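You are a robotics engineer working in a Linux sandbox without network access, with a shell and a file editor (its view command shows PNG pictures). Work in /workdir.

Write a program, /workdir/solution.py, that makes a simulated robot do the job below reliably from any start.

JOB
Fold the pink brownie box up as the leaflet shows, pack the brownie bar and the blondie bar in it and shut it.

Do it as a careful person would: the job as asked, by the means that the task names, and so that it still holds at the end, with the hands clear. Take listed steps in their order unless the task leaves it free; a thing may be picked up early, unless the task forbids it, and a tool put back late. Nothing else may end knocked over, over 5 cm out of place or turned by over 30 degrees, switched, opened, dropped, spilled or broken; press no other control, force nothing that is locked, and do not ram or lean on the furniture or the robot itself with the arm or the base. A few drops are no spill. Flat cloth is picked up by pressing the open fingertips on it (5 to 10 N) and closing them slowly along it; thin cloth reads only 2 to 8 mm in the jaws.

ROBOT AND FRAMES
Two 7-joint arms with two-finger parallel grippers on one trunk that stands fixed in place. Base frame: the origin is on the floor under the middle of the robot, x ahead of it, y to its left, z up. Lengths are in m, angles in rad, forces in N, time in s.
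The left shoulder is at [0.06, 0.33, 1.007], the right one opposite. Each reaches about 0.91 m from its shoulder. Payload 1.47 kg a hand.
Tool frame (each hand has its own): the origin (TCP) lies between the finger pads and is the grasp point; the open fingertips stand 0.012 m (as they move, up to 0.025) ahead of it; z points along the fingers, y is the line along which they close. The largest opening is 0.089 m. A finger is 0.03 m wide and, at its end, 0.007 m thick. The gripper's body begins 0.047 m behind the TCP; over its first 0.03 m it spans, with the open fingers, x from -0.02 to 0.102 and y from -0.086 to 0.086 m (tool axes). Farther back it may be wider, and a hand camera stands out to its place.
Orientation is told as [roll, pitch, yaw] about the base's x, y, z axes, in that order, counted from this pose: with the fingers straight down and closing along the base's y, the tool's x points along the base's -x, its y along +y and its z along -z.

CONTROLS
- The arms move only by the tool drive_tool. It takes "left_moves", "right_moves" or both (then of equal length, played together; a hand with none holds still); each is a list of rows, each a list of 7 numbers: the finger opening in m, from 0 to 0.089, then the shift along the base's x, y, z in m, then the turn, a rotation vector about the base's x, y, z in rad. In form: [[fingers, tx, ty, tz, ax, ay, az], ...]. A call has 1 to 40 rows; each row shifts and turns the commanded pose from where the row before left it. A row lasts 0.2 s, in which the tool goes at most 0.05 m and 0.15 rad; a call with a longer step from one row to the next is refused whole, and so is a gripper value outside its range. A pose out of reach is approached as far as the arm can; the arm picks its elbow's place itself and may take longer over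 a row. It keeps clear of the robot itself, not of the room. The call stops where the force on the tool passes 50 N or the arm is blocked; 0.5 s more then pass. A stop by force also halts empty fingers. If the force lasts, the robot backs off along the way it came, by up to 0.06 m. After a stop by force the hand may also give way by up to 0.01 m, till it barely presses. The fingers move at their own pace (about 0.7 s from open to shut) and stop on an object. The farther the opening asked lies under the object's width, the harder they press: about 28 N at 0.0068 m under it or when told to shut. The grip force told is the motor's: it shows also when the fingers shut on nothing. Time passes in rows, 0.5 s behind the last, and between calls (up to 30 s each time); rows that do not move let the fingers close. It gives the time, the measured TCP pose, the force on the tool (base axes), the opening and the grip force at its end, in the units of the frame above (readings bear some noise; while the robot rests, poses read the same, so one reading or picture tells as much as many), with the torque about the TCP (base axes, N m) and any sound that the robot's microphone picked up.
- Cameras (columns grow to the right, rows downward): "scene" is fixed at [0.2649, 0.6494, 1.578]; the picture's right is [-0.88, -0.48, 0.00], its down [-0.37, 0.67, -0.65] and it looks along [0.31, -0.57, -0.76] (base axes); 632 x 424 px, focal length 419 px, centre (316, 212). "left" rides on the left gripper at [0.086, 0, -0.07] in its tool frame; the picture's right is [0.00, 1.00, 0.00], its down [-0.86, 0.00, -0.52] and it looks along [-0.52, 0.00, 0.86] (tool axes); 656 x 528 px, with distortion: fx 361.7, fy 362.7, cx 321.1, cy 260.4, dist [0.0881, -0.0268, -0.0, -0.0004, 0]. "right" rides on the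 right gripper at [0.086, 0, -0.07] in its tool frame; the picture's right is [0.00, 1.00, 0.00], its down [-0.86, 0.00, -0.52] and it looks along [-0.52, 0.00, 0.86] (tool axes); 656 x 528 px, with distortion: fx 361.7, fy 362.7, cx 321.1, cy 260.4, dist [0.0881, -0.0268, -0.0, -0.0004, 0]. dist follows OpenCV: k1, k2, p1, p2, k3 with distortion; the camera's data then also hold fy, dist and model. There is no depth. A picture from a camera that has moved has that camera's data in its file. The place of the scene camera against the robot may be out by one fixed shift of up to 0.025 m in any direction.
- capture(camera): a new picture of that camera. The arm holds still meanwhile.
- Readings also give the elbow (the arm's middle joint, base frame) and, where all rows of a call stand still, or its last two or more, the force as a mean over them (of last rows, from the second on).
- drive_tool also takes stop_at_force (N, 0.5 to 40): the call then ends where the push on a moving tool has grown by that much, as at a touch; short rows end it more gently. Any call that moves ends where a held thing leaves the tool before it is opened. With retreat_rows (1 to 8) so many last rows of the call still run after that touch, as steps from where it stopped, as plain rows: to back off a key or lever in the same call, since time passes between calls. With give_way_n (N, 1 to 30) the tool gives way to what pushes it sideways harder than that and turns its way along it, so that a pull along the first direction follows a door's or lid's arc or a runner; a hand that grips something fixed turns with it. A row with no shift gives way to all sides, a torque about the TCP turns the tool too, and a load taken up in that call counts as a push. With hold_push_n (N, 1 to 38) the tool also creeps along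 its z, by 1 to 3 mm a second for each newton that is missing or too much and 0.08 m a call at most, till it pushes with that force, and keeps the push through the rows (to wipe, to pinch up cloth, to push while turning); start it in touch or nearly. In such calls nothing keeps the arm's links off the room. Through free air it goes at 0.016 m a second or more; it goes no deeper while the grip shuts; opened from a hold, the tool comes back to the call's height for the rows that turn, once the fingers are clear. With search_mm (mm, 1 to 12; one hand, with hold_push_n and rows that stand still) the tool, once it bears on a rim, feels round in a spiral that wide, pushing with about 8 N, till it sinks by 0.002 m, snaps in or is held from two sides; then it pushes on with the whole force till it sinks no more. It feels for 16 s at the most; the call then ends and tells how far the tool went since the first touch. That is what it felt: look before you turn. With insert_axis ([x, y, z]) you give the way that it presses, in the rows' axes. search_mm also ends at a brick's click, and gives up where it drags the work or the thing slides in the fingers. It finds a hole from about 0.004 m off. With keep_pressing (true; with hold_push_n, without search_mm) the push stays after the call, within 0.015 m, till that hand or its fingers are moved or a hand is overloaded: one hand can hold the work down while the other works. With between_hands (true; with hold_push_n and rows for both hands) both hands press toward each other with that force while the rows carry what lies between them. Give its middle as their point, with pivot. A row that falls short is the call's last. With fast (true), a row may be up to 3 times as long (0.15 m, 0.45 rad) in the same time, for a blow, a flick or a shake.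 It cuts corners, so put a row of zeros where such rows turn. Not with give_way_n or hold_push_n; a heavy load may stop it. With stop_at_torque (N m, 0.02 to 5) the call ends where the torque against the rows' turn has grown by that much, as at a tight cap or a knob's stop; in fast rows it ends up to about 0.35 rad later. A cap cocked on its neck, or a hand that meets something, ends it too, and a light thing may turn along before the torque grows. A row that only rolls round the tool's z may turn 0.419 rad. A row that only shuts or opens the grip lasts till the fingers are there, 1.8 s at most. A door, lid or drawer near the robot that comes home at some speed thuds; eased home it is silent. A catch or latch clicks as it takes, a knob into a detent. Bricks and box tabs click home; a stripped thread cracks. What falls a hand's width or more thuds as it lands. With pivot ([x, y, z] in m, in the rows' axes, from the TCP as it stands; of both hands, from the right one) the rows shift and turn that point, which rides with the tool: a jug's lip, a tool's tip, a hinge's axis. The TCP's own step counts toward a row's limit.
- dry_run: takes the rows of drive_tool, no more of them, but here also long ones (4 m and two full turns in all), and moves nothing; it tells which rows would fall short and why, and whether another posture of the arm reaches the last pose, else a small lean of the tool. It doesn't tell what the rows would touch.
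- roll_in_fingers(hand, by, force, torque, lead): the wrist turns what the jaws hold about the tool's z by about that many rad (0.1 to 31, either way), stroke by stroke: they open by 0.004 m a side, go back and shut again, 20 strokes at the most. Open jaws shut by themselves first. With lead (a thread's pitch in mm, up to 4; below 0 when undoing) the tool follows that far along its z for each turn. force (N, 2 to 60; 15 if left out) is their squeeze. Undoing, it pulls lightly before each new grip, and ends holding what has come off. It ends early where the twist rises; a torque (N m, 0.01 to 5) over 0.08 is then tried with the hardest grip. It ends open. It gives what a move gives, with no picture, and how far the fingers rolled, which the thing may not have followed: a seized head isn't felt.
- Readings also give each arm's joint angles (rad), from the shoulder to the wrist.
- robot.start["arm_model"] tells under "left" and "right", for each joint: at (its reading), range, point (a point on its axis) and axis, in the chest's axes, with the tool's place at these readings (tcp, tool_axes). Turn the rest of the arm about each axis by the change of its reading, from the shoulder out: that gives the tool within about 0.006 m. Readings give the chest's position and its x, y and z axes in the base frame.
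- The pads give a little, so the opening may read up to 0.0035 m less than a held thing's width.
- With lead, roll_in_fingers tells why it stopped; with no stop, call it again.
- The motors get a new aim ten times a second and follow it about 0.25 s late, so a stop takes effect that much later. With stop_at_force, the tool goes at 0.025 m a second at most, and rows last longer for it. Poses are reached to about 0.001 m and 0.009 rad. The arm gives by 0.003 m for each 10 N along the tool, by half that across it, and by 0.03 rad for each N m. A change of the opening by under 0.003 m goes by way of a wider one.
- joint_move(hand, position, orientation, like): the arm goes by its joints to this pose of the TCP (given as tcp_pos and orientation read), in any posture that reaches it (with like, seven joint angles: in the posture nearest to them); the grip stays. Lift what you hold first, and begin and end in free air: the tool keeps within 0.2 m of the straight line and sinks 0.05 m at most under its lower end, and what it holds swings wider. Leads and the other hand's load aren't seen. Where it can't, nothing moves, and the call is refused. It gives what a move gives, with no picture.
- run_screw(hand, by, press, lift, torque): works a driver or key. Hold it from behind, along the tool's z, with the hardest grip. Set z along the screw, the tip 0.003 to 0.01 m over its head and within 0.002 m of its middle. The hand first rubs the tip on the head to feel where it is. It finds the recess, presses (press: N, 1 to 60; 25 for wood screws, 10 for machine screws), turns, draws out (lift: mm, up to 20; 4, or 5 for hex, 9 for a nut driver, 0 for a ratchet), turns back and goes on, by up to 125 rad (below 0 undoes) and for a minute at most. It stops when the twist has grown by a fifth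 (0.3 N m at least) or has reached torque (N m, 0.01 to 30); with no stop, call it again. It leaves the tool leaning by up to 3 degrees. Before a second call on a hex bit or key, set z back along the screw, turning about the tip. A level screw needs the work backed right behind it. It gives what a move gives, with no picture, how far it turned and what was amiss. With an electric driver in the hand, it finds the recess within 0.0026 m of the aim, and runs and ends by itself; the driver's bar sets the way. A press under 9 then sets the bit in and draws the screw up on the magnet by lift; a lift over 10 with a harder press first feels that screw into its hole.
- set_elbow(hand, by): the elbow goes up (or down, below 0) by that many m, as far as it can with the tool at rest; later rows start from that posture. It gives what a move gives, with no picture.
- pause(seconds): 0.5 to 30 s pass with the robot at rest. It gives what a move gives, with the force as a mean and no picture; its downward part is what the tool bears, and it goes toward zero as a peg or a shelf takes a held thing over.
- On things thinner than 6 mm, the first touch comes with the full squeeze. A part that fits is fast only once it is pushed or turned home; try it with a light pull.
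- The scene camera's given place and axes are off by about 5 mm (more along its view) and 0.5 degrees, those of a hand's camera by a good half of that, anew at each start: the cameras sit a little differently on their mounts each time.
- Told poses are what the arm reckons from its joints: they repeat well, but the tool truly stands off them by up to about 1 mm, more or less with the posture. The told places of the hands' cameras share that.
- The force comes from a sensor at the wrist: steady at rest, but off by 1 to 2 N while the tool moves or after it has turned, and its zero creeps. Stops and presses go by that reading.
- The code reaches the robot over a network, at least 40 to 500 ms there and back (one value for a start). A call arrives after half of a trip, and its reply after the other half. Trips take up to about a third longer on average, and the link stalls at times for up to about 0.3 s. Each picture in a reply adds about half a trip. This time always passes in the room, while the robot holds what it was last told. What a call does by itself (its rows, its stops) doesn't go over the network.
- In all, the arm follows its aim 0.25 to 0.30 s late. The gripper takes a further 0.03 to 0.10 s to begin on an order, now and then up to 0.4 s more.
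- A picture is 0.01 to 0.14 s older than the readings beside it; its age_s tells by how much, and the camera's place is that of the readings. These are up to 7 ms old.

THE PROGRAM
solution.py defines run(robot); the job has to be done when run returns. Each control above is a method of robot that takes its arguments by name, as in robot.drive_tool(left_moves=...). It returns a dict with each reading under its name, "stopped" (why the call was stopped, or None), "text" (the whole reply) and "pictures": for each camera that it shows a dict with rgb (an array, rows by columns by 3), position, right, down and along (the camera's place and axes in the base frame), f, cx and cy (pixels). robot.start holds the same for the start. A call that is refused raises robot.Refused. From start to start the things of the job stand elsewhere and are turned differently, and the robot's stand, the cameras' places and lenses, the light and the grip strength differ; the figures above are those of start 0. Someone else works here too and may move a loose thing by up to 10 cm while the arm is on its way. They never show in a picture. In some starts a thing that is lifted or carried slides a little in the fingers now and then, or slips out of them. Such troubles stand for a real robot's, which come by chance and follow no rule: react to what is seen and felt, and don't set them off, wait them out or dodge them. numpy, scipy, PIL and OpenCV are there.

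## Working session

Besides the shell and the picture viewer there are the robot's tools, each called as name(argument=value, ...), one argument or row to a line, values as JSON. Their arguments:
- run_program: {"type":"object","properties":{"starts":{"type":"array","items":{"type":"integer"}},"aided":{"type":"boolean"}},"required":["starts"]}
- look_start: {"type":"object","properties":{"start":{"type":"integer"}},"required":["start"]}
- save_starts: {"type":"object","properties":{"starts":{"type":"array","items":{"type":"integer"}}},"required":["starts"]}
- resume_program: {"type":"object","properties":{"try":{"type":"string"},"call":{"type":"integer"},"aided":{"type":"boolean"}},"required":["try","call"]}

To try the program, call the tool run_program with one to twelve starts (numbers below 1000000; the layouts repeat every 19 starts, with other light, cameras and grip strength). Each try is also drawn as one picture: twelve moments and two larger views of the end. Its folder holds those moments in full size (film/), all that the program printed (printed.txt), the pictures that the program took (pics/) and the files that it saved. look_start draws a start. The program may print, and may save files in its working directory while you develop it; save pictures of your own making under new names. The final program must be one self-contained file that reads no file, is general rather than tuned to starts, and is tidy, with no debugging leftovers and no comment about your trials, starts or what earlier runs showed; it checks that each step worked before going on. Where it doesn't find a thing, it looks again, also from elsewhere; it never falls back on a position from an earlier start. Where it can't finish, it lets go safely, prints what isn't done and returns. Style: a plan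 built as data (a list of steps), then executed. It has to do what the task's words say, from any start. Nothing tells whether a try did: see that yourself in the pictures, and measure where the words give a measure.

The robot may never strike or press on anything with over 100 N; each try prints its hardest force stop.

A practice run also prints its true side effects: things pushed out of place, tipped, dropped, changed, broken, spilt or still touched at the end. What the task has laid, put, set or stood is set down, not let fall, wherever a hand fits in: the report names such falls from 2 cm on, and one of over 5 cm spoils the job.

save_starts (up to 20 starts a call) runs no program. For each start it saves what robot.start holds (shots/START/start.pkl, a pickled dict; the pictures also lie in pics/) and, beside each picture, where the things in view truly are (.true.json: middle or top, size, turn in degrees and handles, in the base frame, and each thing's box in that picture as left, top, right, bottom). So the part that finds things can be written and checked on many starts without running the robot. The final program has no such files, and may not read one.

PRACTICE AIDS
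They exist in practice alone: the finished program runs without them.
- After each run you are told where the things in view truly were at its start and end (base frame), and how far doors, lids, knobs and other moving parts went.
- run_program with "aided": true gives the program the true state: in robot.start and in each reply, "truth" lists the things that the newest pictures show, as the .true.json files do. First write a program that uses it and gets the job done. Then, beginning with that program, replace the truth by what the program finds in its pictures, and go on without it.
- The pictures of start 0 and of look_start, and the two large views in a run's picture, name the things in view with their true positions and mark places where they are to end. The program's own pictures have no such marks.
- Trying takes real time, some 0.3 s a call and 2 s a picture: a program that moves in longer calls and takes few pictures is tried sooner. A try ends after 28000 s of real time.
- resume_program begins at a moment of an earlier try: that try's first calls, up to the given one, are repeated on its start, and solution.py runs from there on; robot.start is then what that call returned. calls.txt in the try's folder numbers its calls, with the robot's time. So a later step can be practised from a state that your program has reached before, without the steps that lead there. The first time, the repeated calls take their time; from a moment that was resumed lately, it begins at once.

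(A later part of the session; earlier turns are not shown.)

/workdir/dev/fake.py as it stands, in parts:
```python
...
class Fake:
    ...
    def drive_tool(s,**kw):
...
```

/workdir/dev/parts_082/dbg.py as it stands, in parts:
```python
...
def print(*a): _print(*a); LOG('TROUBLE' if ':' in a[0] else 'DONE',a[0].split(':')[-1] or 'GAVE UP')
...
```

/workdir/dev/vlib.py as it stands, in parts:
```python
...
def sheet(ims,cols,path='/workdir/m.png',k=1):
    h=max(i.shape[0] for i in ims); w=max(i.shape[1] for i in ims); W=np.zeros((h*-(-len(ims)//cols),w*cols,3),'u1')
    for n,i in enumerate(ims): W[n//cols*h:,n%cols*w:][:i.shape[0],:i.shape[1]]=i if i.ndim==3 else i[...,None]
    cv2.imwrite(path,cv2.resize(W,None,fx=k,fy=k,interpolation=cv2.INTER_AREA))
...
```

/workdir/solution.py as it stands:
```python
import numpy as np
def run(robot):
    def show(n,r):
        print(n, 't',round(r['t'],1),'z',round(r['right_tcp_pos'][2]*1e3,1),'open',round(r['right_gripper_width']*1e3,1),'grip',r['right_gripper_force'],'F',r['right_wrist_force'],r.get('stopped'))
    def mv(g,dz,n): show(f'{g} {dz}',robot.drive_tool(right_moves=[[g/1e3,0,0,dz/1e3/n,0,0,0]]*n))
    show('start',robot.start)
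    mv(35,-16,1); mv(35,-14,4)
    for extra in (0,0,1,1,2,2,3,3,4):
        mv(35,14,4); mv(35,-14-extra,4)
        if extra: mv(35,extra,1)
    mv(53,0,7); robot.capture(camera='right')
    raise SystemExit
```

```bash
cd /workdir; cp dev/solution_082.py solution.py; for r in runs/06[3-9]_* runs/07[0-7]_* runs/079* runs/080*; do echo "== $r"; sed -n '/^PATTERNS/,$p' $r/solution.py | cut -c1-260 | head -12; cut -c1-420 $r/printed.txt | head -8; done
```

```text
== runs/063_start62
t: 672.4
left_tcp_pos: [0.5623, 0.1331, 0.9377]
left_orientation: [-0.167, -0.504, -1.745]
left_wrist_force: [2.4, 3.2, 6.3]
left_ft_torque: [-0.03, 0.11, -0.1]
left_gripper_width: 0.0756
left_gripper_force: 0.2
left_joint angles: [-2.234, -0.576, 2.182, 1.627, 0.904, 1.555, 1.112]
== runs/064_start62
[0.3531, 0.1086, 0.9354] [-0.215, -0.14, 0.203]
[0.3542, 0.0278, 0.935] [-0.216, -0.138, 0.201] []
== runs/065_start59
0.0495 0.1
43 43.3/1.3/1.1 42.5/1.7/2.1 42.5/1.7/0.9 42.5/1.3/1.3 42.5/2.1/1.3 42.5/1.0/1.2 42.9/1.2/1.1 43.3/1.6/1.7STOP 42.1/1.7/0.9 43.3/0.4/1.1 42.1/1.8/1.4 42.1/1.1/1.3
41 40.6/2.2/1.3 42.1/1.3/1.7STOP 41.3/1.1/1.3 41.3/1.3/1.7STOP 40.6/1.4/1.2 40.6/1.0/1.3 41.0/1.1/1.1 41.3/1.2/1.1 40.6/1.1/1.3 41.0/0.7/1.3 41.0/0.9/1.1 36.7/14.1/1.1
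39 38.2/2.6/1.3 39.8/1.6/1.8STOP 39.4/1.2/1.0 38.6/2.4/1.1 39.4/1.6/1.1 38.6/2.1/1.1 39.4/1.2/1.1 38.2/1.7/1.3 38.2/2.2/1.3 41.7/0.0/1.8STOP 38.6/2.0/1.2 39.4/1.4/1.1
37.5 37.8/2.0/1.0 41.7/0.4/2.1STOP 37.4/0.8/1.1 37.1/1.8/1.2 37.4/1.6/1.1 36.7/1.6/1.3 36.7/1.6/1.3 37.4/0.9/1.1 36.7/2.2/1.0 37.8/1.4/1.8STOP 37.1/1.7/1.3 37.4/1.4/1.1 37.1/1.6/1.1 37.4/0.9/1.0 37.1/1.4/1.3 37.4/1.0/1.1
35 35.1/2.5/1.3 33.5/4.1/1.3 35.5/2.4/1.1 35.5/2.0/1.1 35.9/1.6/1.8STOP 35.5/2.1/2.1STOP 33.9/1.7/1.3 34.3/2.0/1.3 34.7/1.8/1.3 35.1/1.2/1.0 35.9/1.1/1.8STOP 35.1/1.3/1.1
== runs/066_start59
air 40.6/0.1/1.1 40.6/0.1/1.0 40.6/0.0/1.1 40.6/0.1/1.0 40.6/0.1/1.1 40.6/0.1/1.0 40.6/0.1/1.1 40.6/0.0/1.1 40.6/0.1/1.0 40.6/0.0/1.1 40.6/0.0/1.1 40.6/0.0/1.0 40.6/0.0/1.1 40.6/0.2/1.0 40.6/0.0/1.1 40.6/0.0/1.1
50 35 36.7/6.7/2.1 36.3/6.6/2.0 36.3/5.9/2.1 35.9/2.8/2.0STOP 35.5/2.0/2.2 35.1/2.1/1.7 34.3/3.0/1.7 33.9/3.2/1.7 33.9/3.4/1.7 33.9/3.5/1.7 35.5/1.9/1.7 35.1/2.0/1.5 35.9/1.3/1.8STOP 35.5/1.5/1.7
50 38 38.2/0.9/1.5 37.8/0.9/1.5 37.8/0.9/1.6 38.2/0.4/1.5 38.2/0.0/1.5 37.8/1.0/1.4 38.2/0.9/1.5 38.2/0.7/1.5 38.2/0.5/1.4 37.8/1.1/1.6 37.8/1.5/1.9 38.2/0.7/1.5 38.2/0.2/1.5 37.8/0.6/1.5
49.5 37.5 38.2/1.1/1.5 37.1/0.9/1.4 37.4/0.6/1.4 37.8/1.0/1.5 37.1/0.8/1.5 37.4/0.9/1.5 37.8/0.6/1.5 38.2/1.5/1.5 37.1/0.4/1.5 37.8/1.1/1.5 35.9/1.2/1.6 37.8/1.1/1.4 37.1/0.3/1.5 37.4/0.5/1.5
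49.5 41 40.6/0.1/1.7 40.6/0.1/1.5 40.6/0.1/1.5 40.6/0.0/1.5 40.6/0.1/1.5 40.6/0.2/1.4 40.6/0.1/1.5 40.6/0.1/1.6 40.6/0.2/1.5 40.6/0.1/1.5
== runs/067_start59
PATTERNS=[('touch3',10,lambda raw,W:raw(*[W-3]*3)),
('touch4',10,lambda raw,W:raw(*[W-4]*3)),
('ramp',8,lambda raw,W:raw(*np.arange(W+.5,W-7.1,-.5))),
('moving',8,lambda raw,W:raw(*[W-7]*10,dz=.0004)),
('small',5,lambda raw,W:[raw(*[W-d]*3) for d in (2,3.5,5,6.5)][-1]),
('plain',8,lambda raw,W:raw(*[W-7]*3))]
touch3 46.1 43.3/1.7/2.5 42.5/1.7/1.9[0.6] 43.7/0.8/1.6 42.9/1.0/2.0 42.9/0.9/1.9 42.9/0.8/1.9[-0.5] 43.3/1.0/1.6[0.4] 43.7/1.2/1.7 43.3/1.7/1.9[-0.4] 42.5/1.7/1.9
touch4 42.5 42.5/1.3/2.0S[-0.8] 41.0/1.7/1.8 42.5/1.3/2.0S[-0.9] 41.0/0.9/1.6 39.8/1.3/1.9 41.0/0.8/2.0S[-0.5] 40.2/1.2/2.0S[-1.0] 38.6/1.3/2.1 39.4/1.8/1.8 39.4/1.7/1.9S[-0.6]
ramp 35.6 36.3/2.7/5.2 35.9/2.7/5.0[-1.3] 34.7/3.0/5.5 34.7/3.3/5.5 35.5/3.5/6.6S[-1.6] 33.9/2.8/5.5S[-2.0] 31.6/2.1/5.6[-2.0] 29.6/4.0/5.9
moving 26.4 30.0/4.2/3.6 33.5/0.1/2.5S[-2.2] 27.3/2.8/2.5S[-2.2] 25.4/3.1/2.6S[-2.1] 23.0/3.3/2.5S[-1.7] 21.5/6.0/3.1 21.5/5.4/3.5 21.8/4.0/2.2S[-0.9]
small 25.8 21.5/3.5/1.9S 20.7/3.7/1.8S 20.7/3.1/1.6S 21.5/4.1/1.7S 21.5/4.0/1.4S[-0.5]
plain 25.8 19.5/5.2/2.2 19.5/4.2/1.9 17.2/25.0/2.3 20.3/3.6/2.5S 20.3/2.6/2.2S 20.3/5.1/2.4S 20.3/3.6/2.2S 20.3/2.9/2.3S
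== runs/068_start59
PATTERNS=[('steps2',22,steps(2.6,5.7)),('steps3',12,steps(2.3,5.4,8.5))]
steps2 43.1 40.2/3.2/1.5 39.8/3.3/1.3[0.5] 41.7/1.0/1.6S[-2.0] 37.8/3.0/1.5 38.6/2.4/1.5 38.6/3.0/1.5 39.8/1.5/1.7S[-1.3] 37.1/2.4/1.6 36.7/3.6/1.5 37.1/2.8/1.5 36.7/3.0/1.5 37.1/2.6/1.5 36.3/2.9/1.4 38.2/1.5/1.9S 37.4/1.6/1.3S 35.9/2.8/1.5 36.3/2.5/1.5 36.3/2.3/1.4 37.4/1.8/1.5 35.9/3.0/1.4 35.9/2.8/1.4 36.3/2.9/1.4
steps3 28.7 38.2/0.9/1.8S>33.9/5.9/1.5 36.7/1.6/1.5>35.1/4.7/1.5 38.6/0.9/1.9S>33.5/4.8/1.5[-0.4] 37.4/1.2/1.9>34.3/1.5/1.9S[-3.1] 34.7/2.8/1.7S>32.0/3.3/1.7S[-1.4] 33.1/2.3/1.6S>31.2/2.8/1.6S[-1.0] 31.6/1.4/1.3>29.6/3.3/1.7S[-1.4] 31.2/2.2/1.8S>28.5/3.3/1.8S[-1.6] 29.6/0.9/2.0S>26.9/3.6/2.0S[-2.0] 27.3/2.4/1.8S>25.0/3.5/1.9S[-2.0] 25.7/2.1/1.8S>23.0/4.2/2.1S[-1.5] 23.8/2.2/1.8S>21.8/5.3/2.1
== runs/069_start59
43.5 | 49.5/0.1 Fz-0.7 | 44.5/1.8 Fz-0.1 S:stopped in row 4 (right hand): the held  | 44.5/1.0 Fz-1.0 S:stopped in row 3 (right hand): the held  | 44.5/0.9 Fz-1.1 | up 44.5/0.9 Fz-1.6 | shake 44.1/0.1 Fz-0.3 | slid[  0.5  -1.  -14.4] tilt0 [100.  46.  20.]
43.5 | 49.1/0.0 Fz-0.1 | 43.3/0.3 Fz1.8 | up 43.3/0.1 Fz-0.9 | shake 43.3/0.1 Fz-0.8 | slid[ -0.1  -0.3 -15.3] tilt0 [100.  46.  20.]
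43 | 49.1/0.1 Fz-0.5 | 42.5/2.0 Fz-0.5 | up 42.5/1.3 Fz-1.7 | shake 42.5/1.3 Fz-1.6 | slid[ 1.7  1.2 -8. ] tilt0 [100.  46.  20.]
43 | 49.1/0.1 Fz-0.8 | 42.1/1.6 Fz-0.5 | up 42.1/1.1 Fz-1.6 | shake 42.1/1.5 Fz-1.4 | slid[-2.4  0.2 -3.6] tilt0 [100.  46.  20.]
43 | 49.1/0.1 Fz-1.0 | 42.5/2.1 Fz-0.3 | up 42.5/1.3 Fz-1.9 | shake 42.5/0.7 Fz-1.7 | slid[-0.3 -0.8 -2.2] tilt0 [100.  46.  20.]
42.5 | 49.5/0.0 Fz-0.7 | 43.3/1.8 Fz-0.4 S:stopped in row 4 (right hand): the held  | 42.9/1.4 Fz-0.2 | up 42.9/1.2 Fz-1.8 | shake 42.5/0.0 Fz-0.7 | slid[  0.3  33.3 -14.5] tilt0 [100.  46.  20.]
42.5 | 49.5/0.7 Fz0.2 | 42.9/1.5 Fz1.6 | up 42.5/0.0 Fz-0.9 | shake 42.5/0.0 Fz-0.7 | slid[ -0.9   0.8 -14.2] tilt0 [100.  46.  20.]
== runs/070_start59
PATTERNS=[('tilt15',12,dict(tilt=15,z=4),g(5)),('high',12,dict(z=7),g(5)),('roll4',12,dict(roll=4,z=2),g(5)),('long',8,{},g(30)),('base',12,{},g(5))]
tilt15 40.5 1S4 2 2 2S4 [-2.3] 0S4 1 1 0S4 [-2.0] 3 4 1S4 1 [-1.2]
high 38.5 4 1S5 1 3 [-0.9] 2 2 3 3 [-0.1] 0S5 2S4 2 4 [-1.0]
roll4 37.4 4 1S5 2 4 [-0.6] 4 2 2 4 [-0.4] 5 3 2 3 [-0.0]
long 36.6 3 3 1S4 2S5 [-0.2] 4 2 3 2S5 [-0.5]
base 35.5 3 2 2S4 4 [-0.6] 4 4 5 2 [0.6] 4 2S5 1S5 2 [-1.1]
== runs/071_start59
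PATTERNS=[('from.5',8,{},g(.5)),('from8',8,{},g(8)),('from12',8,{},g(12)),('from24',8,{},g(24)),('give',8,{},g(4,give_way_n=5)),('force',8,{},g(4,stop_at_force=10)),('fast',8,{},g(4,fast=True)),('from2',8,{},g(2))]
from.5 42.5 1S5 1S6 1 1 [-1.9] 2 1S4 1S5 2 [-1.5]
from8 40.2 2 1S4 2 2 [-1.6] 0S4 2 2 2 [-0.8]
from12 39.0 3 2 2 3 [-0.4] 2S5 3 2 2 [-0.7]
from24 37.8 4 2 3 1S4 [-0.7] 3 2 3 3 [-0.6]
give 36.9 3 2S4 2 4 [-0.6] 3 3 2S5 3 [-0.3]
force 35.7 3 1S5 1 2 [-1.3] 5 3 2 2 [0.1]
fast 33.7 5S5 3 2 3 [-1.0] 2S5 2 3S6 2 [-0.9]
from2 32.3 2S4 2 2 3 [-0.3] 4 2S5 7S5 2S5 [-1.2]
== runs/072_start59
PATTERNS=[('move1',12,{},b),('one',12,{},a)]
stopped in row 1 (right hand): the held thing left the tool; the commanded pose is now the measured one
move1 39.4 -5.8/3/430.9>-5.8/4/1.1 -3.5/0/1.5>-6.2/1/1.1 -6.6/2/1.0>-6.6/2/1.1 -7.4/2/1.4>-7.4/2/1.1 [-3.6] -7.7/6/8.1>-7.7/6/1.1 -7.3/5/1.5>-7.3/5/1.1 -6.1/3/0.9>-6.1/3/1.1 -7.3/5/1.4>-7.3/6/1.1 [0.0] -6.1/3/8.4>-6.1/4/1.1 -3.8/0/1.5>-6.9/2/1.1 -7.3/3/0.8>-7.3/2/1.2 -6.9/2/1.5>-6.9/2/1.2 [-3.0]
one 31.6 -6.3/3S1/8.5>-6.3/2/1.1 -6.6/3/1.1>-6.6/2/1.1 -3.5/0S1/2.1>-6.6/2/1.1 -6.6/2S1/1.8>-6.6/1/1.1 [-3.3] -5.7/4/7.9>-5.7/4/1.2 -6.1/3S1/2.0>-6.1/2/1.1 -6.1/3/1.1>-6.1/3/1.2 -6.5/3/1.3>-6.1/3/1.1 [-1.9] -8.8/21/8.7>-6.1/2/1.1 -6.1/3/1.1>-6.1/2/1.2 -6.1/3/1.1>-6.1/3/1.1 -6.1/2/1.1>-6.5/3/1.1 [-2.6]
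== runs/073_start59
PATTERNS=[('back1',20,{},b(1)),('back2',20,{},b(2))]
back1 36.2 -7.8/4/4 -7.8/5 -8.2/5 -7.4/4 [-0.2] -5.6/0/ -4.1/1 -6.0/1 -5.6/1 [-3.1] -5.7/2 -5.7/2 -6.1/3 -5.4/2 [-0.7] -7.4/6 -6.6/4 -5.4/2 -5.8/1 [-3.4] -4.0/9 -5.6/2 -6.3/3 -5.6/1 [-2.5]
back2 29.1 -5.8/5/ -5.4/2 -5.8/1 -5.8/2 [-3.0] -5.1/3 -5.5/4 8.9/0 -5.1/2 [-1.6] -6.2/22 -4.7/6 -5.1/3 -5.1/3 [-1.0] -5.2/6 -4.9/3 -4.1/4 -4.9/3 [-1.0] -4.6/4 -7.8/0 -5.4/4 -5.0/6 [-0.6]
== runs/074_start59
40 | 40.6/1.5 Fz-0.3 S: | up 40.6/1.0 Fz-1.5 | shake 40.6/0.5 Fz-1.4 | slid[  0.   -1.1 -12.6] tilt2
40 | 40.6/0.4 Fz1.1 | up 40.2/0.1 Fz-0.4 | shake 40.2/0.0 Fz-0.7 | slid[  0.5   0.  -15. ] tilt0
40 | 40.6/0.1 Fz1.0 | up 40.6/0.1 Fz-1.0 | shake 40.6/0.1 Fz-0.8 | slid[ -0.3   0.2 -14. ] tilt0
40 | 40.2/0.8 Fz0.1 | up 40.2/1.4 Fz-1.2 S: | slid[-1.8 -0.7 -5.9] tilt0
40 | 40.6/1.3 Fz0.1 S: | up 40.2/0.5 Fz-1.7 | shake 39.8/0.2 Fz-0.9 | slid[  0.9  -1.  -15.6] tilt0
40 | 39.8/1.7 Fz0.4 | up 39.8/1.2 Fz-1.3 S: | slid[-0.9 -0.6 -6.2] tilt0
40 | 39.8/1.2 Fz-0.1 | up 39.8/1.4 Fz-2.2 | shake 39.8/1.4 Fz-1.5 | slid[-0.3  0.   0. ] tilt0
40 | 40.2/0.9 Fz0.1 | up 40.2/1.2 Fz-1.6 | shake 40.2/0.8 Fz-1.5 | slid[-0.5  0.7 -0.2] tilt0
== runs/075_start59
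PATTERNS=[('base',{},3.5,4.5),('wide',{},24,4.5),('roll',dict(roll=6,z=2),6,4.5),('side',dict(c=4),10,4.5),('yaw',dict(yaw=8),10,4.5)]
stopped in row 4 (right hand): the held thing left the tool; the commanded pose is now the measured one
[np.float64(45.0), np.float64(43.2), np.float64(41.0), np.float64(41.3), np.float64(40.0), np.float64(38.1), np.float64(38.1), np.float64(36.6), np.float64(36.2), np.float64(35.3)]
base S..SS...S.SS....S...
wide ....S...............
roll .....S.........S....
side .....S...S....S...S.
yaw ........S...........
== runs/076_start59
stopped in row 4 (right hand): the held thing left the tool; the commanded pose is now the measured one
-5.4/2S4/1.9
-5.4/2/1.1 -5.4/1/1.1 -5.4/2/1.1
[([0.595, -0.222, 0.8], 0)] 40.2/0.5 Fz-1.9 None [([0.595, -0.222, 0.813], 0)]
40.2/0.7 Fz-1.5 None [([0.595, -0.222, 0.812], 1)]
40.2/1.5 Fz-1.4 None [([0.595, -0.222, 0.812], 1)]
42.29363027916601
42.368247081023476
== runs/077_start59
-5.8/4/2.4
-3.9/2/3.3
-4.7/2/2.5
-4.3/2/2.5
stopped in row 4 (right hand): the held thing left the tool; the commanded pose is now the measured one
-3.9/2S4/1.8
-4.7/1/2.5
-4.7/1/2.3
== runs/079_start59
PATTERNS=[('from42',16,dict(z=1),g(42)),('from24',32,dict(z=1),g(24)),('from42',16,dict(z=1),g(42)),('from12',16,dict(z=1),g(12))]
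stopped in row 5 (right hand): the held thing left the tool; the commanded pose is now the measured one
from42 32.6 -8.2/1S5 -9.7/2 -8.6/2 -7.8/2S6 [-5.2] -6.5/1S6 -8.0/2 -9.2/3 -8.4/2 [-4.4] -7.0/6 -7.0/7 -6.3/6S6 -7.8/3 [-4.0] -6.6/8 -6.6/9 -6.2/8 -6.2/8 [0.3]
from24 32.5 -6.5/7 -6.9/8 -6.5/7 -6.5/7 [0.0] -6.5/7 -6.9/8 -6.5/8 -6.9/9 [0.1] -6.6/6 -6.6/7 -6.6/6 -6.6/7 [-0.4] -6.2/7 -6.6/9 -6.6/8 -6.6/9 [0.3] -6.9/8 -6.9/8 -6.5/7 -6.5/7 [-0.3] -6.6/8 -6.6/9 -6.6/9 -6.2/8 [0.6] -6.8/7 -6.8/8 -6.8/7 -6.8/7 [-0.5] -6.7/8 -6.3/7 -6.3/8 -6.7/8 [0.1]
from42 32.7 -6.4/7 -6.4/8 -6.4/8 -6.8/8 [0.3] -6.7/7 -6.3/7 -6.7/7 -6.7/7 [-0.7] -6.0/8 -6.4/9 -6.4/9 -6.0/8 [0.6] -6.6/7 -7.0/8 -6.6/7 -6.6/7 [-0.1]
from12 32.5 -6.6/7 -7.0/9 -6.6/7 -6.6/7 [-0.4] -6.2/7 -6.6/8 -6.6/9 -6.2/8 [0.3] -6.5/8 -6.5/7 -6.5/7 -6.5/7 [0.3] -6.7/6 -6.3/7 -6.7/6 -6.7/7 [-0.3]
== runs/080_start59
PATTERNS=[('from24',12,dict(z=1),g(24)),('from4',8,dict(z=1),g(4)),('long',4,dict(z=1),g(24,40))]
stopped in row 6 (right hand): the held thing left the tool; the commanded pose is now the measured one
from24 37.7 -10.9/7 -10.9/6 -11.7/2S6 -12.5/2 [-8.3] -3.4/1 -4.2/2 -4.2/2 -3.8/1 [-0.3] -3.9/3 -3.5/1 -4.3/2 -4.3/2 [0.3]
from4 37.3 -4.9/3 -3.0/2S5 -3.4/1 -4.6/2 [-0.2] -4.4/2 -4.0/2 -3.2/1 -4.4/2 [-0.1]
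long 37.2 -3.8/2 -3.4/1 -3.0/1 -3.0/2S5 [-0.1]
```

```bash
cd /workdir
cat > dev/gp.py <<'E'
import numpy as np
def run(robot):
    def raw(g,n): return robot.drive_tool(right_moves=[[round(float(g),1)/1e3,0,0,0,0,0,0]]*n)
    def px():
        g=np.asarray(robot.capture(camera='right')['pictures']['right']['rgb'],float)[215:265,200:450,2]; w=[]
        for row in g:
            hi=np.median(np.r_[row[:12],row[-12:]]); lo=np.percentile(row,20); d=np.clip((hi-row)/(hi-lo),0,1); i=np.nonzero(d>.5)[0]
            a,b=i[0],i[-1]; w.append(d[a-3:a+3].sum()+d[b-2:b+4].sum()+b-a-5)
        return np.median(w)
    raw(62,3); unit=46/px(); W=46; log=open('scan.txt','w'); rng=np.random.default_rng(SEED)
    for rep in range(REPS):
        for a in rng.permutation(FROM):
            raw(W+a,6); r=raw(W-DEPTH,7); w=W
            o=(r['right_gripper_width']*1e3-W,r['right_gripper_force'],int(bool(r['stopped'])))
            if r['stopped'] or a==FROM[0]:
                raw(W+3,10); w=px()*unit
            print(a,round(W,1),*np.round(o,1),round(w-W,1),file=log,flush=True); W=w
E
(echo "SEED=1;REPS=8;DEPTH=4.5;FROM=list(range(8,42,2))"; cat dev/gp.py) > solution.py
```

```text
(no output)
```

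resume_program(
  try="082_start99",
  call=209,
)

```text
start 99: the program ran to its end; ended at 1102 s after 324 calls; force stops 0; side effects: bake brownie broken; bake brownie is still touched; picture: runs/084_start99/film.png
truly, at the start (base frame, m): pink brownie box middle [0.489, 0.17, 0.785], turned 35.0 degrees; brownie bar middle [0.477, -0.096, 0.8], turned -85.0 degrees; pink brownie box inside top [0.488, 0.171, 0.787], turned 35.0 degrees; blondie bar middle [0.567, -0.088, 0.8], turned -85.0 degrees; pink brownie box back wall middle [0.429, 0.256, 0.785], turned to -0.0 degrees (shut 90.0, open 0.0); pink brownie box left side middle [0.407, 0.112, 0.785], turned to 0.0 degrees (shut 90.0, open 0.0); pink brownie box left back ear middle [0.346, 0.198, 0.785], turned to 0.0 degrees (shut 90.0, open 0.0); pink brownie box right side middle [0.572, 0.227, 0.785], turned to -0.0 degrees (shut 90.0, open 0.0); pink brownie box right back ear middle [0.511, 0.313, 0.785], turned to 0.0 degrees (shut 90.0, open 0.0); pink brownie box front wall middle [0.55, 0.083, 0.785], turned to -0.0 degrees (shut 90.0, open 0.0); pink brownie box lid middle [0.371, 0.339, 0.785], turned to -0.0 degrees (shut 90.0, open 0.0); pink brownie box left front ear middle [0.468, 0.024, 0.785], turned to -0.0 degrees (shut 90.0, open 0.0); serving slab middle [0.522, -0.092, 0.787], turned -85.0 degrees; pink brownie box left lid wing middle [0.295, 0.289, 0.785], turned to 0.0 degrees (shut 90.0, open 0.0); pink brownie box wall top middle [0.565, 0.06, 0.785], turned to -0.0 degrees (shut 90.0, open 0.0); pink brownie box right lid wing middle [0.443, 0.393, 0.785], turned to 0.0 degrees (shut 90.0, open 0.0)
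truly, at the end (base frame, m): pink brownie box middle [0.493, 0.102, 0.785], turned -2.0 degrees; brownie bar middle [0.478, -0.094, 0.8], turned -85.0 degrees; pink brownie box inside top [0.493, 0.103, 0.787], turned -2.0 degrees; blondie bar middle [0.567, -0.088, 0.8], turned -85.0 degrees; serving slab middle [0.522, -0.092, 0.787], turned -85.0 degrees; pink brownie box lid flap middle [0.5, 0.309, 0.942], turned to 89.7 degrees (shut 90.0, open 0.0); pink brownie box front wall middle [0.49, 0.02, 0.809], turned to 89.4 degrees (shut 90.0, open 0.0); pink brownie box wall top middle [0.49, 0.023, 0.833], turned to 88.4 degrees (shut 90.0, open 0.0); pink brownie box inner wall middle [0.49, 0.027, 0.81], turned to 90.7 degrees (shut 90.0, open 0.0); pink brownie box left front ear middle [0.442, 0.025, 0.81], turned to 89.6 degrees (shut 90.0, open 0.0); pink brownie box right front ear middle [0.538, 0.022, 0.81], turned to 89.6 degrees (shut 90.0, open 0.0); pink brownie box lid middle [0.498, 0.272, 0.873], turned to 6.1 degrees (shut 90.0, open 0.0); pink brownie box right lid wing middle [0.584, 0.262, 0.884], turned to 42.1 degrees (shut 90.0, open 0.0); pink brownie box left lid wing middle [0.414, 0.266, 0.885], turned to 49.9 degrees (shut 90.0, open 0.0); pink brownie box left side middle [0.416, 0.104, 0.809], turned to 89.1 degrees (shut 90.0, open 0.0); pink brownie box right side middle [0.57, 0.099, 0.809], turned to 89.1 degrees (shut 90.0, open 0.0)
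truly, parts that move: pink brownie box back wall turns from 90 (shut) to 0 (open) degrees: -0 at the start, -0.1 to 90.5 on the way, 41.2 at the end; pink brownie box left side turns from 90 (shut) to 0 (open) degrees: 0 at the start, 0 to 135 on the way, 89.1 at the end; pink brownie box left back ear turns from 90 (shut) to 0 (open) degrees: 0 at the start, -1.4 to 156.7 on the way, 90.1 at the end; pink brownie box right side turns from 90 (shut) to 0 (open) degrees: -0 at the start, -0 to 132.2 on the way, 89.1 at the end; pink brownie box right back ear turns from 90 (shut) to 0 (open) degrees: 0 at the start, 0 to 163.5 on the way, 93.4 at the end; pink brownie box front wall turns from 90 (shut) to 0 (open) degrees: -0 at the start, -0 to 90.5 on the way, 89.4 at the end; pink brownie box lid turns from 90 (shut) to 0 (open) degrees: -0 at the start, -1 to 18.6 on the way, 6.1 at the end; pink brownie box left front ear turns from 90 (shut) to 0 (open) degrees: -0 at the start, -1.5 to 155.5 on the way, 89.6 at the end
```

```bash
cd /workdir; cat > dev/sc.py <<'E'
import numpy as np,sys,glob
D=np.vstack([np.loadtxt(f) for a in sys.argv[1:] for f in glob.glob(f'/workdir/runs/{a}*/scan.txt')])
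for a in np.unique(D[:,0]):
    d=D[D[:,0]==a]; print(int(a),''.join('S' if x else '.' for x in d[:,4]),' '.join(f'{x[2]:.1f}/{x[3]:.0f}' for x in d[:8]))
print('W',D[::12,1]); print('damage',D[D[:,4]>0,5])
E
python3 dev/sc.py 084
```

```text
8 ..S.S... -5.8/3 -5.2/2 -4.2/3 -4.3/2 -4.3/1 -5.1/2 -4.5/2 -5.1/2
10 S....... -2.4/0 -4.9/3 -5.2/4 -5.3/2 -4.5/2 -4.2/1 -4.5/1 -4.7/1
12 ....S.S. -4.8/3 -5.6/3 -4.1/2 -4.9/2 -4.2/2 -4.4/1 -4.0/1 -4.4/2
14 ...S.... -4.2/2 -4.3/2 -4.9/2 -3.8/1 -4.5/1 -4.7/1 -4.5/1 -5.5/2
16 ..S..... -4.9/3 -5.9/4 -4.2/2 -4.9/2 -4.9/2 -5.1/1 -4.5/1 -4.8/1
18 .S...... -4.9/2 -3.6/2 -5.2/3 -5.2/2 -4.5/2 -4.7/1 -5.2/2 -5.2/2
20 ........ -5.2/2 -4.3/1 -5.2/2 -4.9/2 -5.0/1 -4.7/2 -4.8/1 -4.4/1
22 S.S..... -3.9/1 -5.6/3 -3.5/2 -4.9/2 -4.9/1 -4.7/1 -5.3/1 -5.1/2
24 ..S..S.. -4.2/2 -4.3/2 -3.6/1 -4.9/1 -4.9/1 -3.6/1 -5.3/2 -4.4/1
26 .......S -4.1/2 -4.0/2 -4.1/2 -4.5/1 -4.9/1 -5.1/1 -4.8/2 -3.9/1
28 ........ -5.0/2 -5.5/3 -4.2/2 -5.1/2 -4.5/1 -4.4/1 -4.8/1 -4.7/1
30 ........ -5.2/2 -4.9/2 -4.8/2 -4.9/2 -4.9/2 -5.1/2 -4.5/1 -5.1/2
32 S.S..... -3.5/2 -5.7/3 -4.1/2 -4.9/2 -4.9/1 -5.1/1 -4.5/1 -5.1/2
34 S....... -3.7/2 -4.1/2 -5.6/4 -4.5/1 -4.5/1 -4.7/1 -4.5/1 -4.5/1
36 SS...... -4.2/2 -1.9/1 -4.9/2 -4.9/1 -4.9/2 -5.1/2 -4.8/2 -5.2/2
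38 ........ -5.5/3 -4.3/2 -3.9/2 -4.1/2 -4.5/1 -5.1/2 -5.2/2 -4.7/1
40 .S...... -5.4/3 -4.4/1 -4.2/2 -4.5/1 -4.5/1 -4.4/2 -4.8/2 -5.2/2
W [46.  40.1 39.6 37.6 36.9 37.3 37.3 37.3 37.5 37.6 37.6 37.5]
damage [-1.8 -2.  -1.1 -0.9 -0.5 -0.9 -0.5 -0.6 -0.4 -0.  -0.4  0.1  0.1  0.4
  0.1 -0.1  0.2 -0.2 -0. ]
```

```bash
cd /workdir
cat > solution.py <<'E'
import numpy as np
def run(robot):
    def raw(g,n,dz=0): return robot.drive_tool(right_moves=[[round(float(g),1)/1e3,0,0,dz/1e3,0,0,0]]*n)
    def peek():
        return robot.capture(camera='scene')
    d=robot.dry_run(right_moves=[[.07,0,0,0,0,0,0]]); print(list(d)[:6])
    for k in range(14):
        g=35 if k<12 else 50
        t=raw(88,3,.33)['t']; rs=[raw(g,1,-1)]+[peek() for _ in range(7)]
        print(*[f"{r['t']-t:.2f}:{r['right_gripper_width']*1e3:.1f}/{r['right_gripper_force']:.0f}{'S' if r['stopped'] else ''}" for r in rs])
    raise SystemExit
E
```

```text
(no output)
```

resume_program(
  try="082_start99",
  call=209,
)

```text
start 99: the program crashed; ended at 411 s after 10 calls; force stops 0; side effects: bake brownie broken; bake brownie is still touched; picture: runs/085_start99/film.png
truly, at the start (base frame, m): pink brownie box middle [0.489, 0.17, 0.785], turned 35.0 degrees; brownie bar middle [0.477, -0.096, 0.8], turned -85.0 degrees; pink brownie box inside top [0.488, 0.171, 0.787], turned 35.0 degrees; blondie bar middle [0.567, -0.088, 0.8], turned -85.0 degrees; pink brownie box back wall middle [0.429, 0.256, 0.785], turned to -0.0 degrees (shut 90.0, open 0.0); pink brownie box left side middle [0.407, 0.112, 0.785], turned to 0.0 degrees (shut 90.0, open 0.0); pink brownie box left back ear middle [0.346, 0.198, 0.785], turned to 0.0 degrees (shut 90.0, open 0.0);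 pink brownie box right side middle [0.572, 0.227, 0.785], turned to -0.0 degrees (shut 90.0, open 0.0); pink brownie box right back ear middle [0.511, 0.313, 0.785], turned to 0.0 degrees (shut 90.0, open 0.0); pink brownie box front wall middle [0.55, 0.083, 0.785], turned to -0.0 degrees (shut 90.0, open 0.0); pink brownie box lid middle [0.371, 0.339, 0.785], turned to -0.0 degrees (shut 90.0, open 0.0); pink brownie box left front ear middle [0.468, 0.024, 0.785], turned to -0.0 degrees (shut 90.0, open 0.0); serving slab middle [0.522, -0.092, 0.787], turned -85.0 degrees; pink brownie box left lid wing middle [0.295, 0.289, 0.785], turned to 0.0 degrees (shut 90.0, open 0.0); pink brownie box wall top middle [0.565, 0.06, 0.785], turned to -0.0 degrees (shut 90.0, open 0.0); pink brownie box right lid wing middle [0.443, 0.393, 0.785], turned to 0.0 degrees (shut 90.0, open 0.0)
truly, at the end (base frame, m): pink brownie box middle [0.493, 0.102, 0.785], turned -2.0 degrees; brownie bar middle [0.48, -0.095, 0.8], turned -85.0 degrees; pink brownie box inside top [0.493, 0.103, 0.787], turned -2.0 degrees; blondie bar middle [0.567, -0.088, 0.8], turned -85.0 degrees; serving slab middle [0.522, -0.092, 0.787], turned -85.0 degrees; pink brownie box lid flap middle [0.5, 0.309, 0.942], turned to 89.7 degrees (shut 90.0, open 0.0); pink brownie box front wall middle [0.49, 0.02, 0.809], turned to 89.4 degrees (shut 90.0, open 0.0); pink brownie box wall top middle [0.49, 0.023, 0.833], turned to 88.4 degrees (shut 90.0, open 0.0); pink brownie box inner wall middle [0.49, 0.027, 0.81], turned to 90.7 degrees (shut 90.0, open 0.0); pink brownie box left front ear middle [0.442, 0.025, 0.81], turned to 89.6 degrees (shut 90.0, open 0.0); pink brownie box right front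 ear middle [0.538, 0.022, 0.81], turned to 89.6 degrees (shut 90.0, open 0.0); pink brownie box lid middle [0.498, 0.272, 0.873], turned to 6.1 degrees (shut 90.0, open 0.0); pink brownie box right lid wing middle [0.584, 0.262, 0.884], turned to 42.1 degrees (shut 90.0, open 0.0); pink brownie box left lid wing middle [0.414, 0.266, 0.885], turned to 49.9 degrees (shut 90.0, open 0.0); pink brownie box left side middle [0.416, 0.104, 0.809], turned to 89.1 degrees (shut 90.0, open 0.0); pink brownie box right side middle [0.57, 0.099, 0.809], turned to 89.1 degrees (shut 90.0, open 0.0)
truly, parts that move: pink brownie box back wall turns from 90 (shut) to 0 (open) degrees: -0 at the start, -0 to -0 on the way, -0 at the end; pink brownie box left side turns from 90 (shut) to 0 (open) degrees: 0 at the start, 0 to 89.1 on the way, 89.1 at the end; pink brownie box left back ear turns from 90 (shut) to 0 (open) degrees: 0 at the start, 0 to 0 on the way, 0 at the end; pink brownie box right side turns from 90 (shut) to 0 (open) degrees: -0 at the start, -0 to 89.1 on the way, 89.1 at the end; pink brownie box right back ear turns from 90 (shut) to 0 (open) degrees: 0 at the start, 0 to 0 on the way, 0 at the end; pink brownie box front wall turns from 90 (shut) to 0 (open) degrees: -0 at the start, -0 to 89.4 on the way, 89.4 at the end; pink brownie box lid turns from 90 (shut) to 0 (open) degrees: -0 at the start, -0 to 6.1 on the way, 6.1 at the end; pink brownie box left front ear turns from 90 (shut) to 0 (open) degrees: -0 at the start, -0 to 89.6 on the way, 89.6 at the end
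['stopped', 'text', 'every row is in reach', 'pictures']
Traceback (most recent call last):
  File "solution.py", line 10, in run
    print(*[f"{r['t']-t:.2f}:{r['right_gripper_width']*1e3:.1f}/{r['right_gripper_force']:.0f}{'S' if r['stopped'] else ''}" for r in rs])
               ~^^^^^
KeyError: 't'
```

```bash
cd /workdir; cat > solution.py <<'E'
import numpy as np
def run(robot):
    def raw(g,n,dz=0): return robot.drive_tool(right_moves=[[round(float(g),1)/1e3,0,0,dz/1e3,0,0,0]]*n)
    for k in range(6):
        g=35 if k<5 else 50
        t=raw(88,3,.33)['t']; rs=[raw(g,1,-1)]; [robot.capture(camera='right') for _ in range(8)]; rs.append(robot.pause(seconds=.5))
        print(*[f"{r['t']-t:.2f}:{r['right_gripper_width']*1e3:.1f}/{r['right_gripper_force']:.0f}{'S' if r['stopped'] else ''}" for r in rs])
E
```

```text
(no output)
```

resume_program(
  try="082_start99",
  call=209,
)

```text
start 99: the program ran to its end; ended at 440 s after 66 calls; force stops 0; side effects: bake brownie broken; picture: runs/086_start99/film.png
truly, at the start (base frame, m): pink brownie box middle [0.489, 0.17, 0.785], turned 35.0 degrees; brownie bar middle [0.477, -0.096, 0.8], turned -85.0 degrees; pink brownie box inside top [0.488, 0.171, 0.787], turned 35.0 degrees; blondie bar middle [0.567, -0.088, 0.8], turned -85.0 degrees; pink brownie box back wall middle [0.429, 0.256, 0.785], turned to -0.0 degrees (shut 90.0, open 0.0); pink brownie box left side middle [0.407, 0.112, 0.785], turned to 0.0 degrees (shut 90.0, open 0.0); pink brownie box left back ear middle [0.346, 0.198, 0.785], turned to 0.0 degrees (shut 90.0, open 0.0); pink brownie box right side middle [0.572, 0.227, 0.785], turned to -0.0 degrees (shut 90.0, open 0.0); pink brownie box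 right back ear middle [0.511, 0.313, 0.785], turned to 0.0 degrees (shut 90.0, open 0.0); pink brownie box front wall middle [0.55, 0.083, 0.785], turned to -0.0 degrees (shut 90.0, open 0.0); pink brownie box lid middle [0.371, 0.339, 0.785], turned to -0.0 degrees (shut 90.0, open 0.0); pink brownie box left front ear middle [0.468, 0.024, 0.785], turned to -0.0 degrees (shut 90.0, open 0.0); serving slab middle [0.522, -0.092, 0.787], turned -85.0 degrees; pink brownie box left lid wing middle [0.295, 0.289, 0.785], turned to 0.0 degrees (shut 90.0, open 0.0); pink brownie box wall top middle [0.565, 0.06, 0.785], turned to -0.0 degrees (shut 90.0, open 0.0); pink brownie box right lid wing middle [0.443, 0.393, 0.785], turned to 0.0 degrees (shut 90.0, open 0.0)
truly, at the end (base frame, m): pink brownie box middle [0.493, 0.102, 0.785], turned -2.0 degrees; brownie bar middle [0.48, -0.095, 0.8], turned -85.0 degrees; pink brownie box inside top [0.493, 0.103, 0.787], turned -2.0 degrees; blondie bar middle [0.567, -0.088, 0.8], turned -85.0 degrees; serving slab middle [0.522, -0.092, 0.787], turned -85.0 degrees; pink brownie box lid flap middle [0.5, 0.309, 0.942], turned to 89.7 degrees (shut 90.0, open 0.0); pink brownie box front wall middle [0.49, 0.02, 0.809], turned to 89.4 degrees (shut 90.0, open 0.0); pink brownie box wall top middle [0.49, 0.023, 0.833], turned to 88.4 degrees (shut 90.0, open 0.0); pink brownie box inner wall middle [0.49, 0.027, 0.81], turned to 90.7 degrees (shut 90.0, open 0.0); pink brownie box left front ear middle [0.442, 0.025, 0.81], turned to 89.6 degrees (shut 90.0, open 0.0); pink brownie box right front ear middle [0.538, 0.022, 0.81], turned to 89.6 degrees (shut 90.0, open 0.0); pink brownie box lid middle [0.498, 0.272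, 0.873], turned to 6.1 degrees (shut 90.0, open 0.0); pink brownie box right lid wing middle [0.584, 0.262, 0.884], turned to 42.1 degrees (shut 90.0, open 0.0); pink brownie box left lid wing middle [0.414, 0.266, 0.885], turned to 49.9 degrees (shut 90.0, open 0.0); pink brownie box left side middle [0.416, 0.104, 0.809], turned to 89.1 degrees (shut 90.0, open 0.0); pink brownie box right side middle [0.57, 0.099, 0.809], turned to 89.1 degrees (shut 90.0, open 0.0)
truly, parts that move: pink brownie box back wall turns from 90 (shut) to 0 (open) degrees: -0 at the start, -0 to -0 on the way, -0 at the end; pink brownie box left side turns from 90 (shut) to 0 (open) degrees: 0 at the start, 0 to 89.1 on the way, 89.1 at the end; pink brownie box left back ear turns from 90 (shut) to 0 (open) degrees: 0 at the start, 0 to 0 on the way, 0 at the end; pink brownie box right side turns from 90 (shut) to 0 (open) degrees: -0 at the start, -0 to 89.1 on the way, 89.1 at the end; pink brownie box right back ear turns from 90 (shut) to 0 (open) degrees: 0 at the start, 0 to 0 on the way, 0 at the end; pink brownie box front wall turns from 90 (shut) to 0 (open) degrees: -0 at the start, -0 to 89.4 on the way, 89.4 at the end; pink brownie box lid turns from 90 (shut) to 0 (open) degrees: -0 at the start, -0 to 6.1 on the way, 6.1 at the end; pink brownie box left front ear turns from 90 (shut) to 0 (open) degrees: -0 at the start, -0 to 89.6 on the way, 89.6 at the end
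1.40:36.7/7 4.00:36.7/7
0.80:37.6/8 3.40:36.4/7
1.40:34.4/8 4.00:34.4/7
1.40:34.4/6 4.00:34.7/7
1.40:35.3/10 4.00:34.0/4
1.40:49.7/0 4.00:49.7/0
```

```bash
cd /workdir/dev; cp solution_082.py ../solution.py; head -24 ../runs/086_start99/calls.txt | tail -14 | tr '\n' ';'; tail -24 ../runs/086_start99/calls.txt | tr '\n' ';'; cat > /tmp/a.py <<'E'
from vlib import *
fs=[f for f in sorted(glob.glob('/workdir/runs/086_start99/pics/*_right.png'))][-48:]
ims=[cv2.imread(f)[170:360,200:450] for f in fs]
sheet(ims,8,k=0.8)
E
python3 - < /tmp/a.py
```

```text
11 18.9 s drive_tool;12 19.0 s capture;13 22.3 s drive_tool;14 22.4 s capture;15 23.6 s joint_move;16 23.8 s capture;17 32.7 s drive_tool;18 34.4 s drive_tool;19 35.5 s drive_tool;20 39.4 s drive_tool;21 39.5 s capture;22 39.6 s capture;23 41.6 s drive_tool;24 45.9 s drive_tool;252 427.5 s capture;253 428.7 s pause;254 430.3 s drive_tool;255 431.7 s drive_tool;256 431.9 s capture;257 432.0 s capture;258 432.2 s capture;259 432.4 s capture;260 432.6 s capture;261 432.8 s capture;262 432.9 s capture;263 433.1 s capture;264 434.3 s pause;265 435.9 s drive_tool;266 437.3 s drive_tool;267 437.5 s capture;268 437.6 s capture;269 437.8 s capture;270 438.0 s capture;271 438.2 s capture;272 438.4 s capture;273 438.5 s capture;274 438.7 s capture;275 439.9 s pause;
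```

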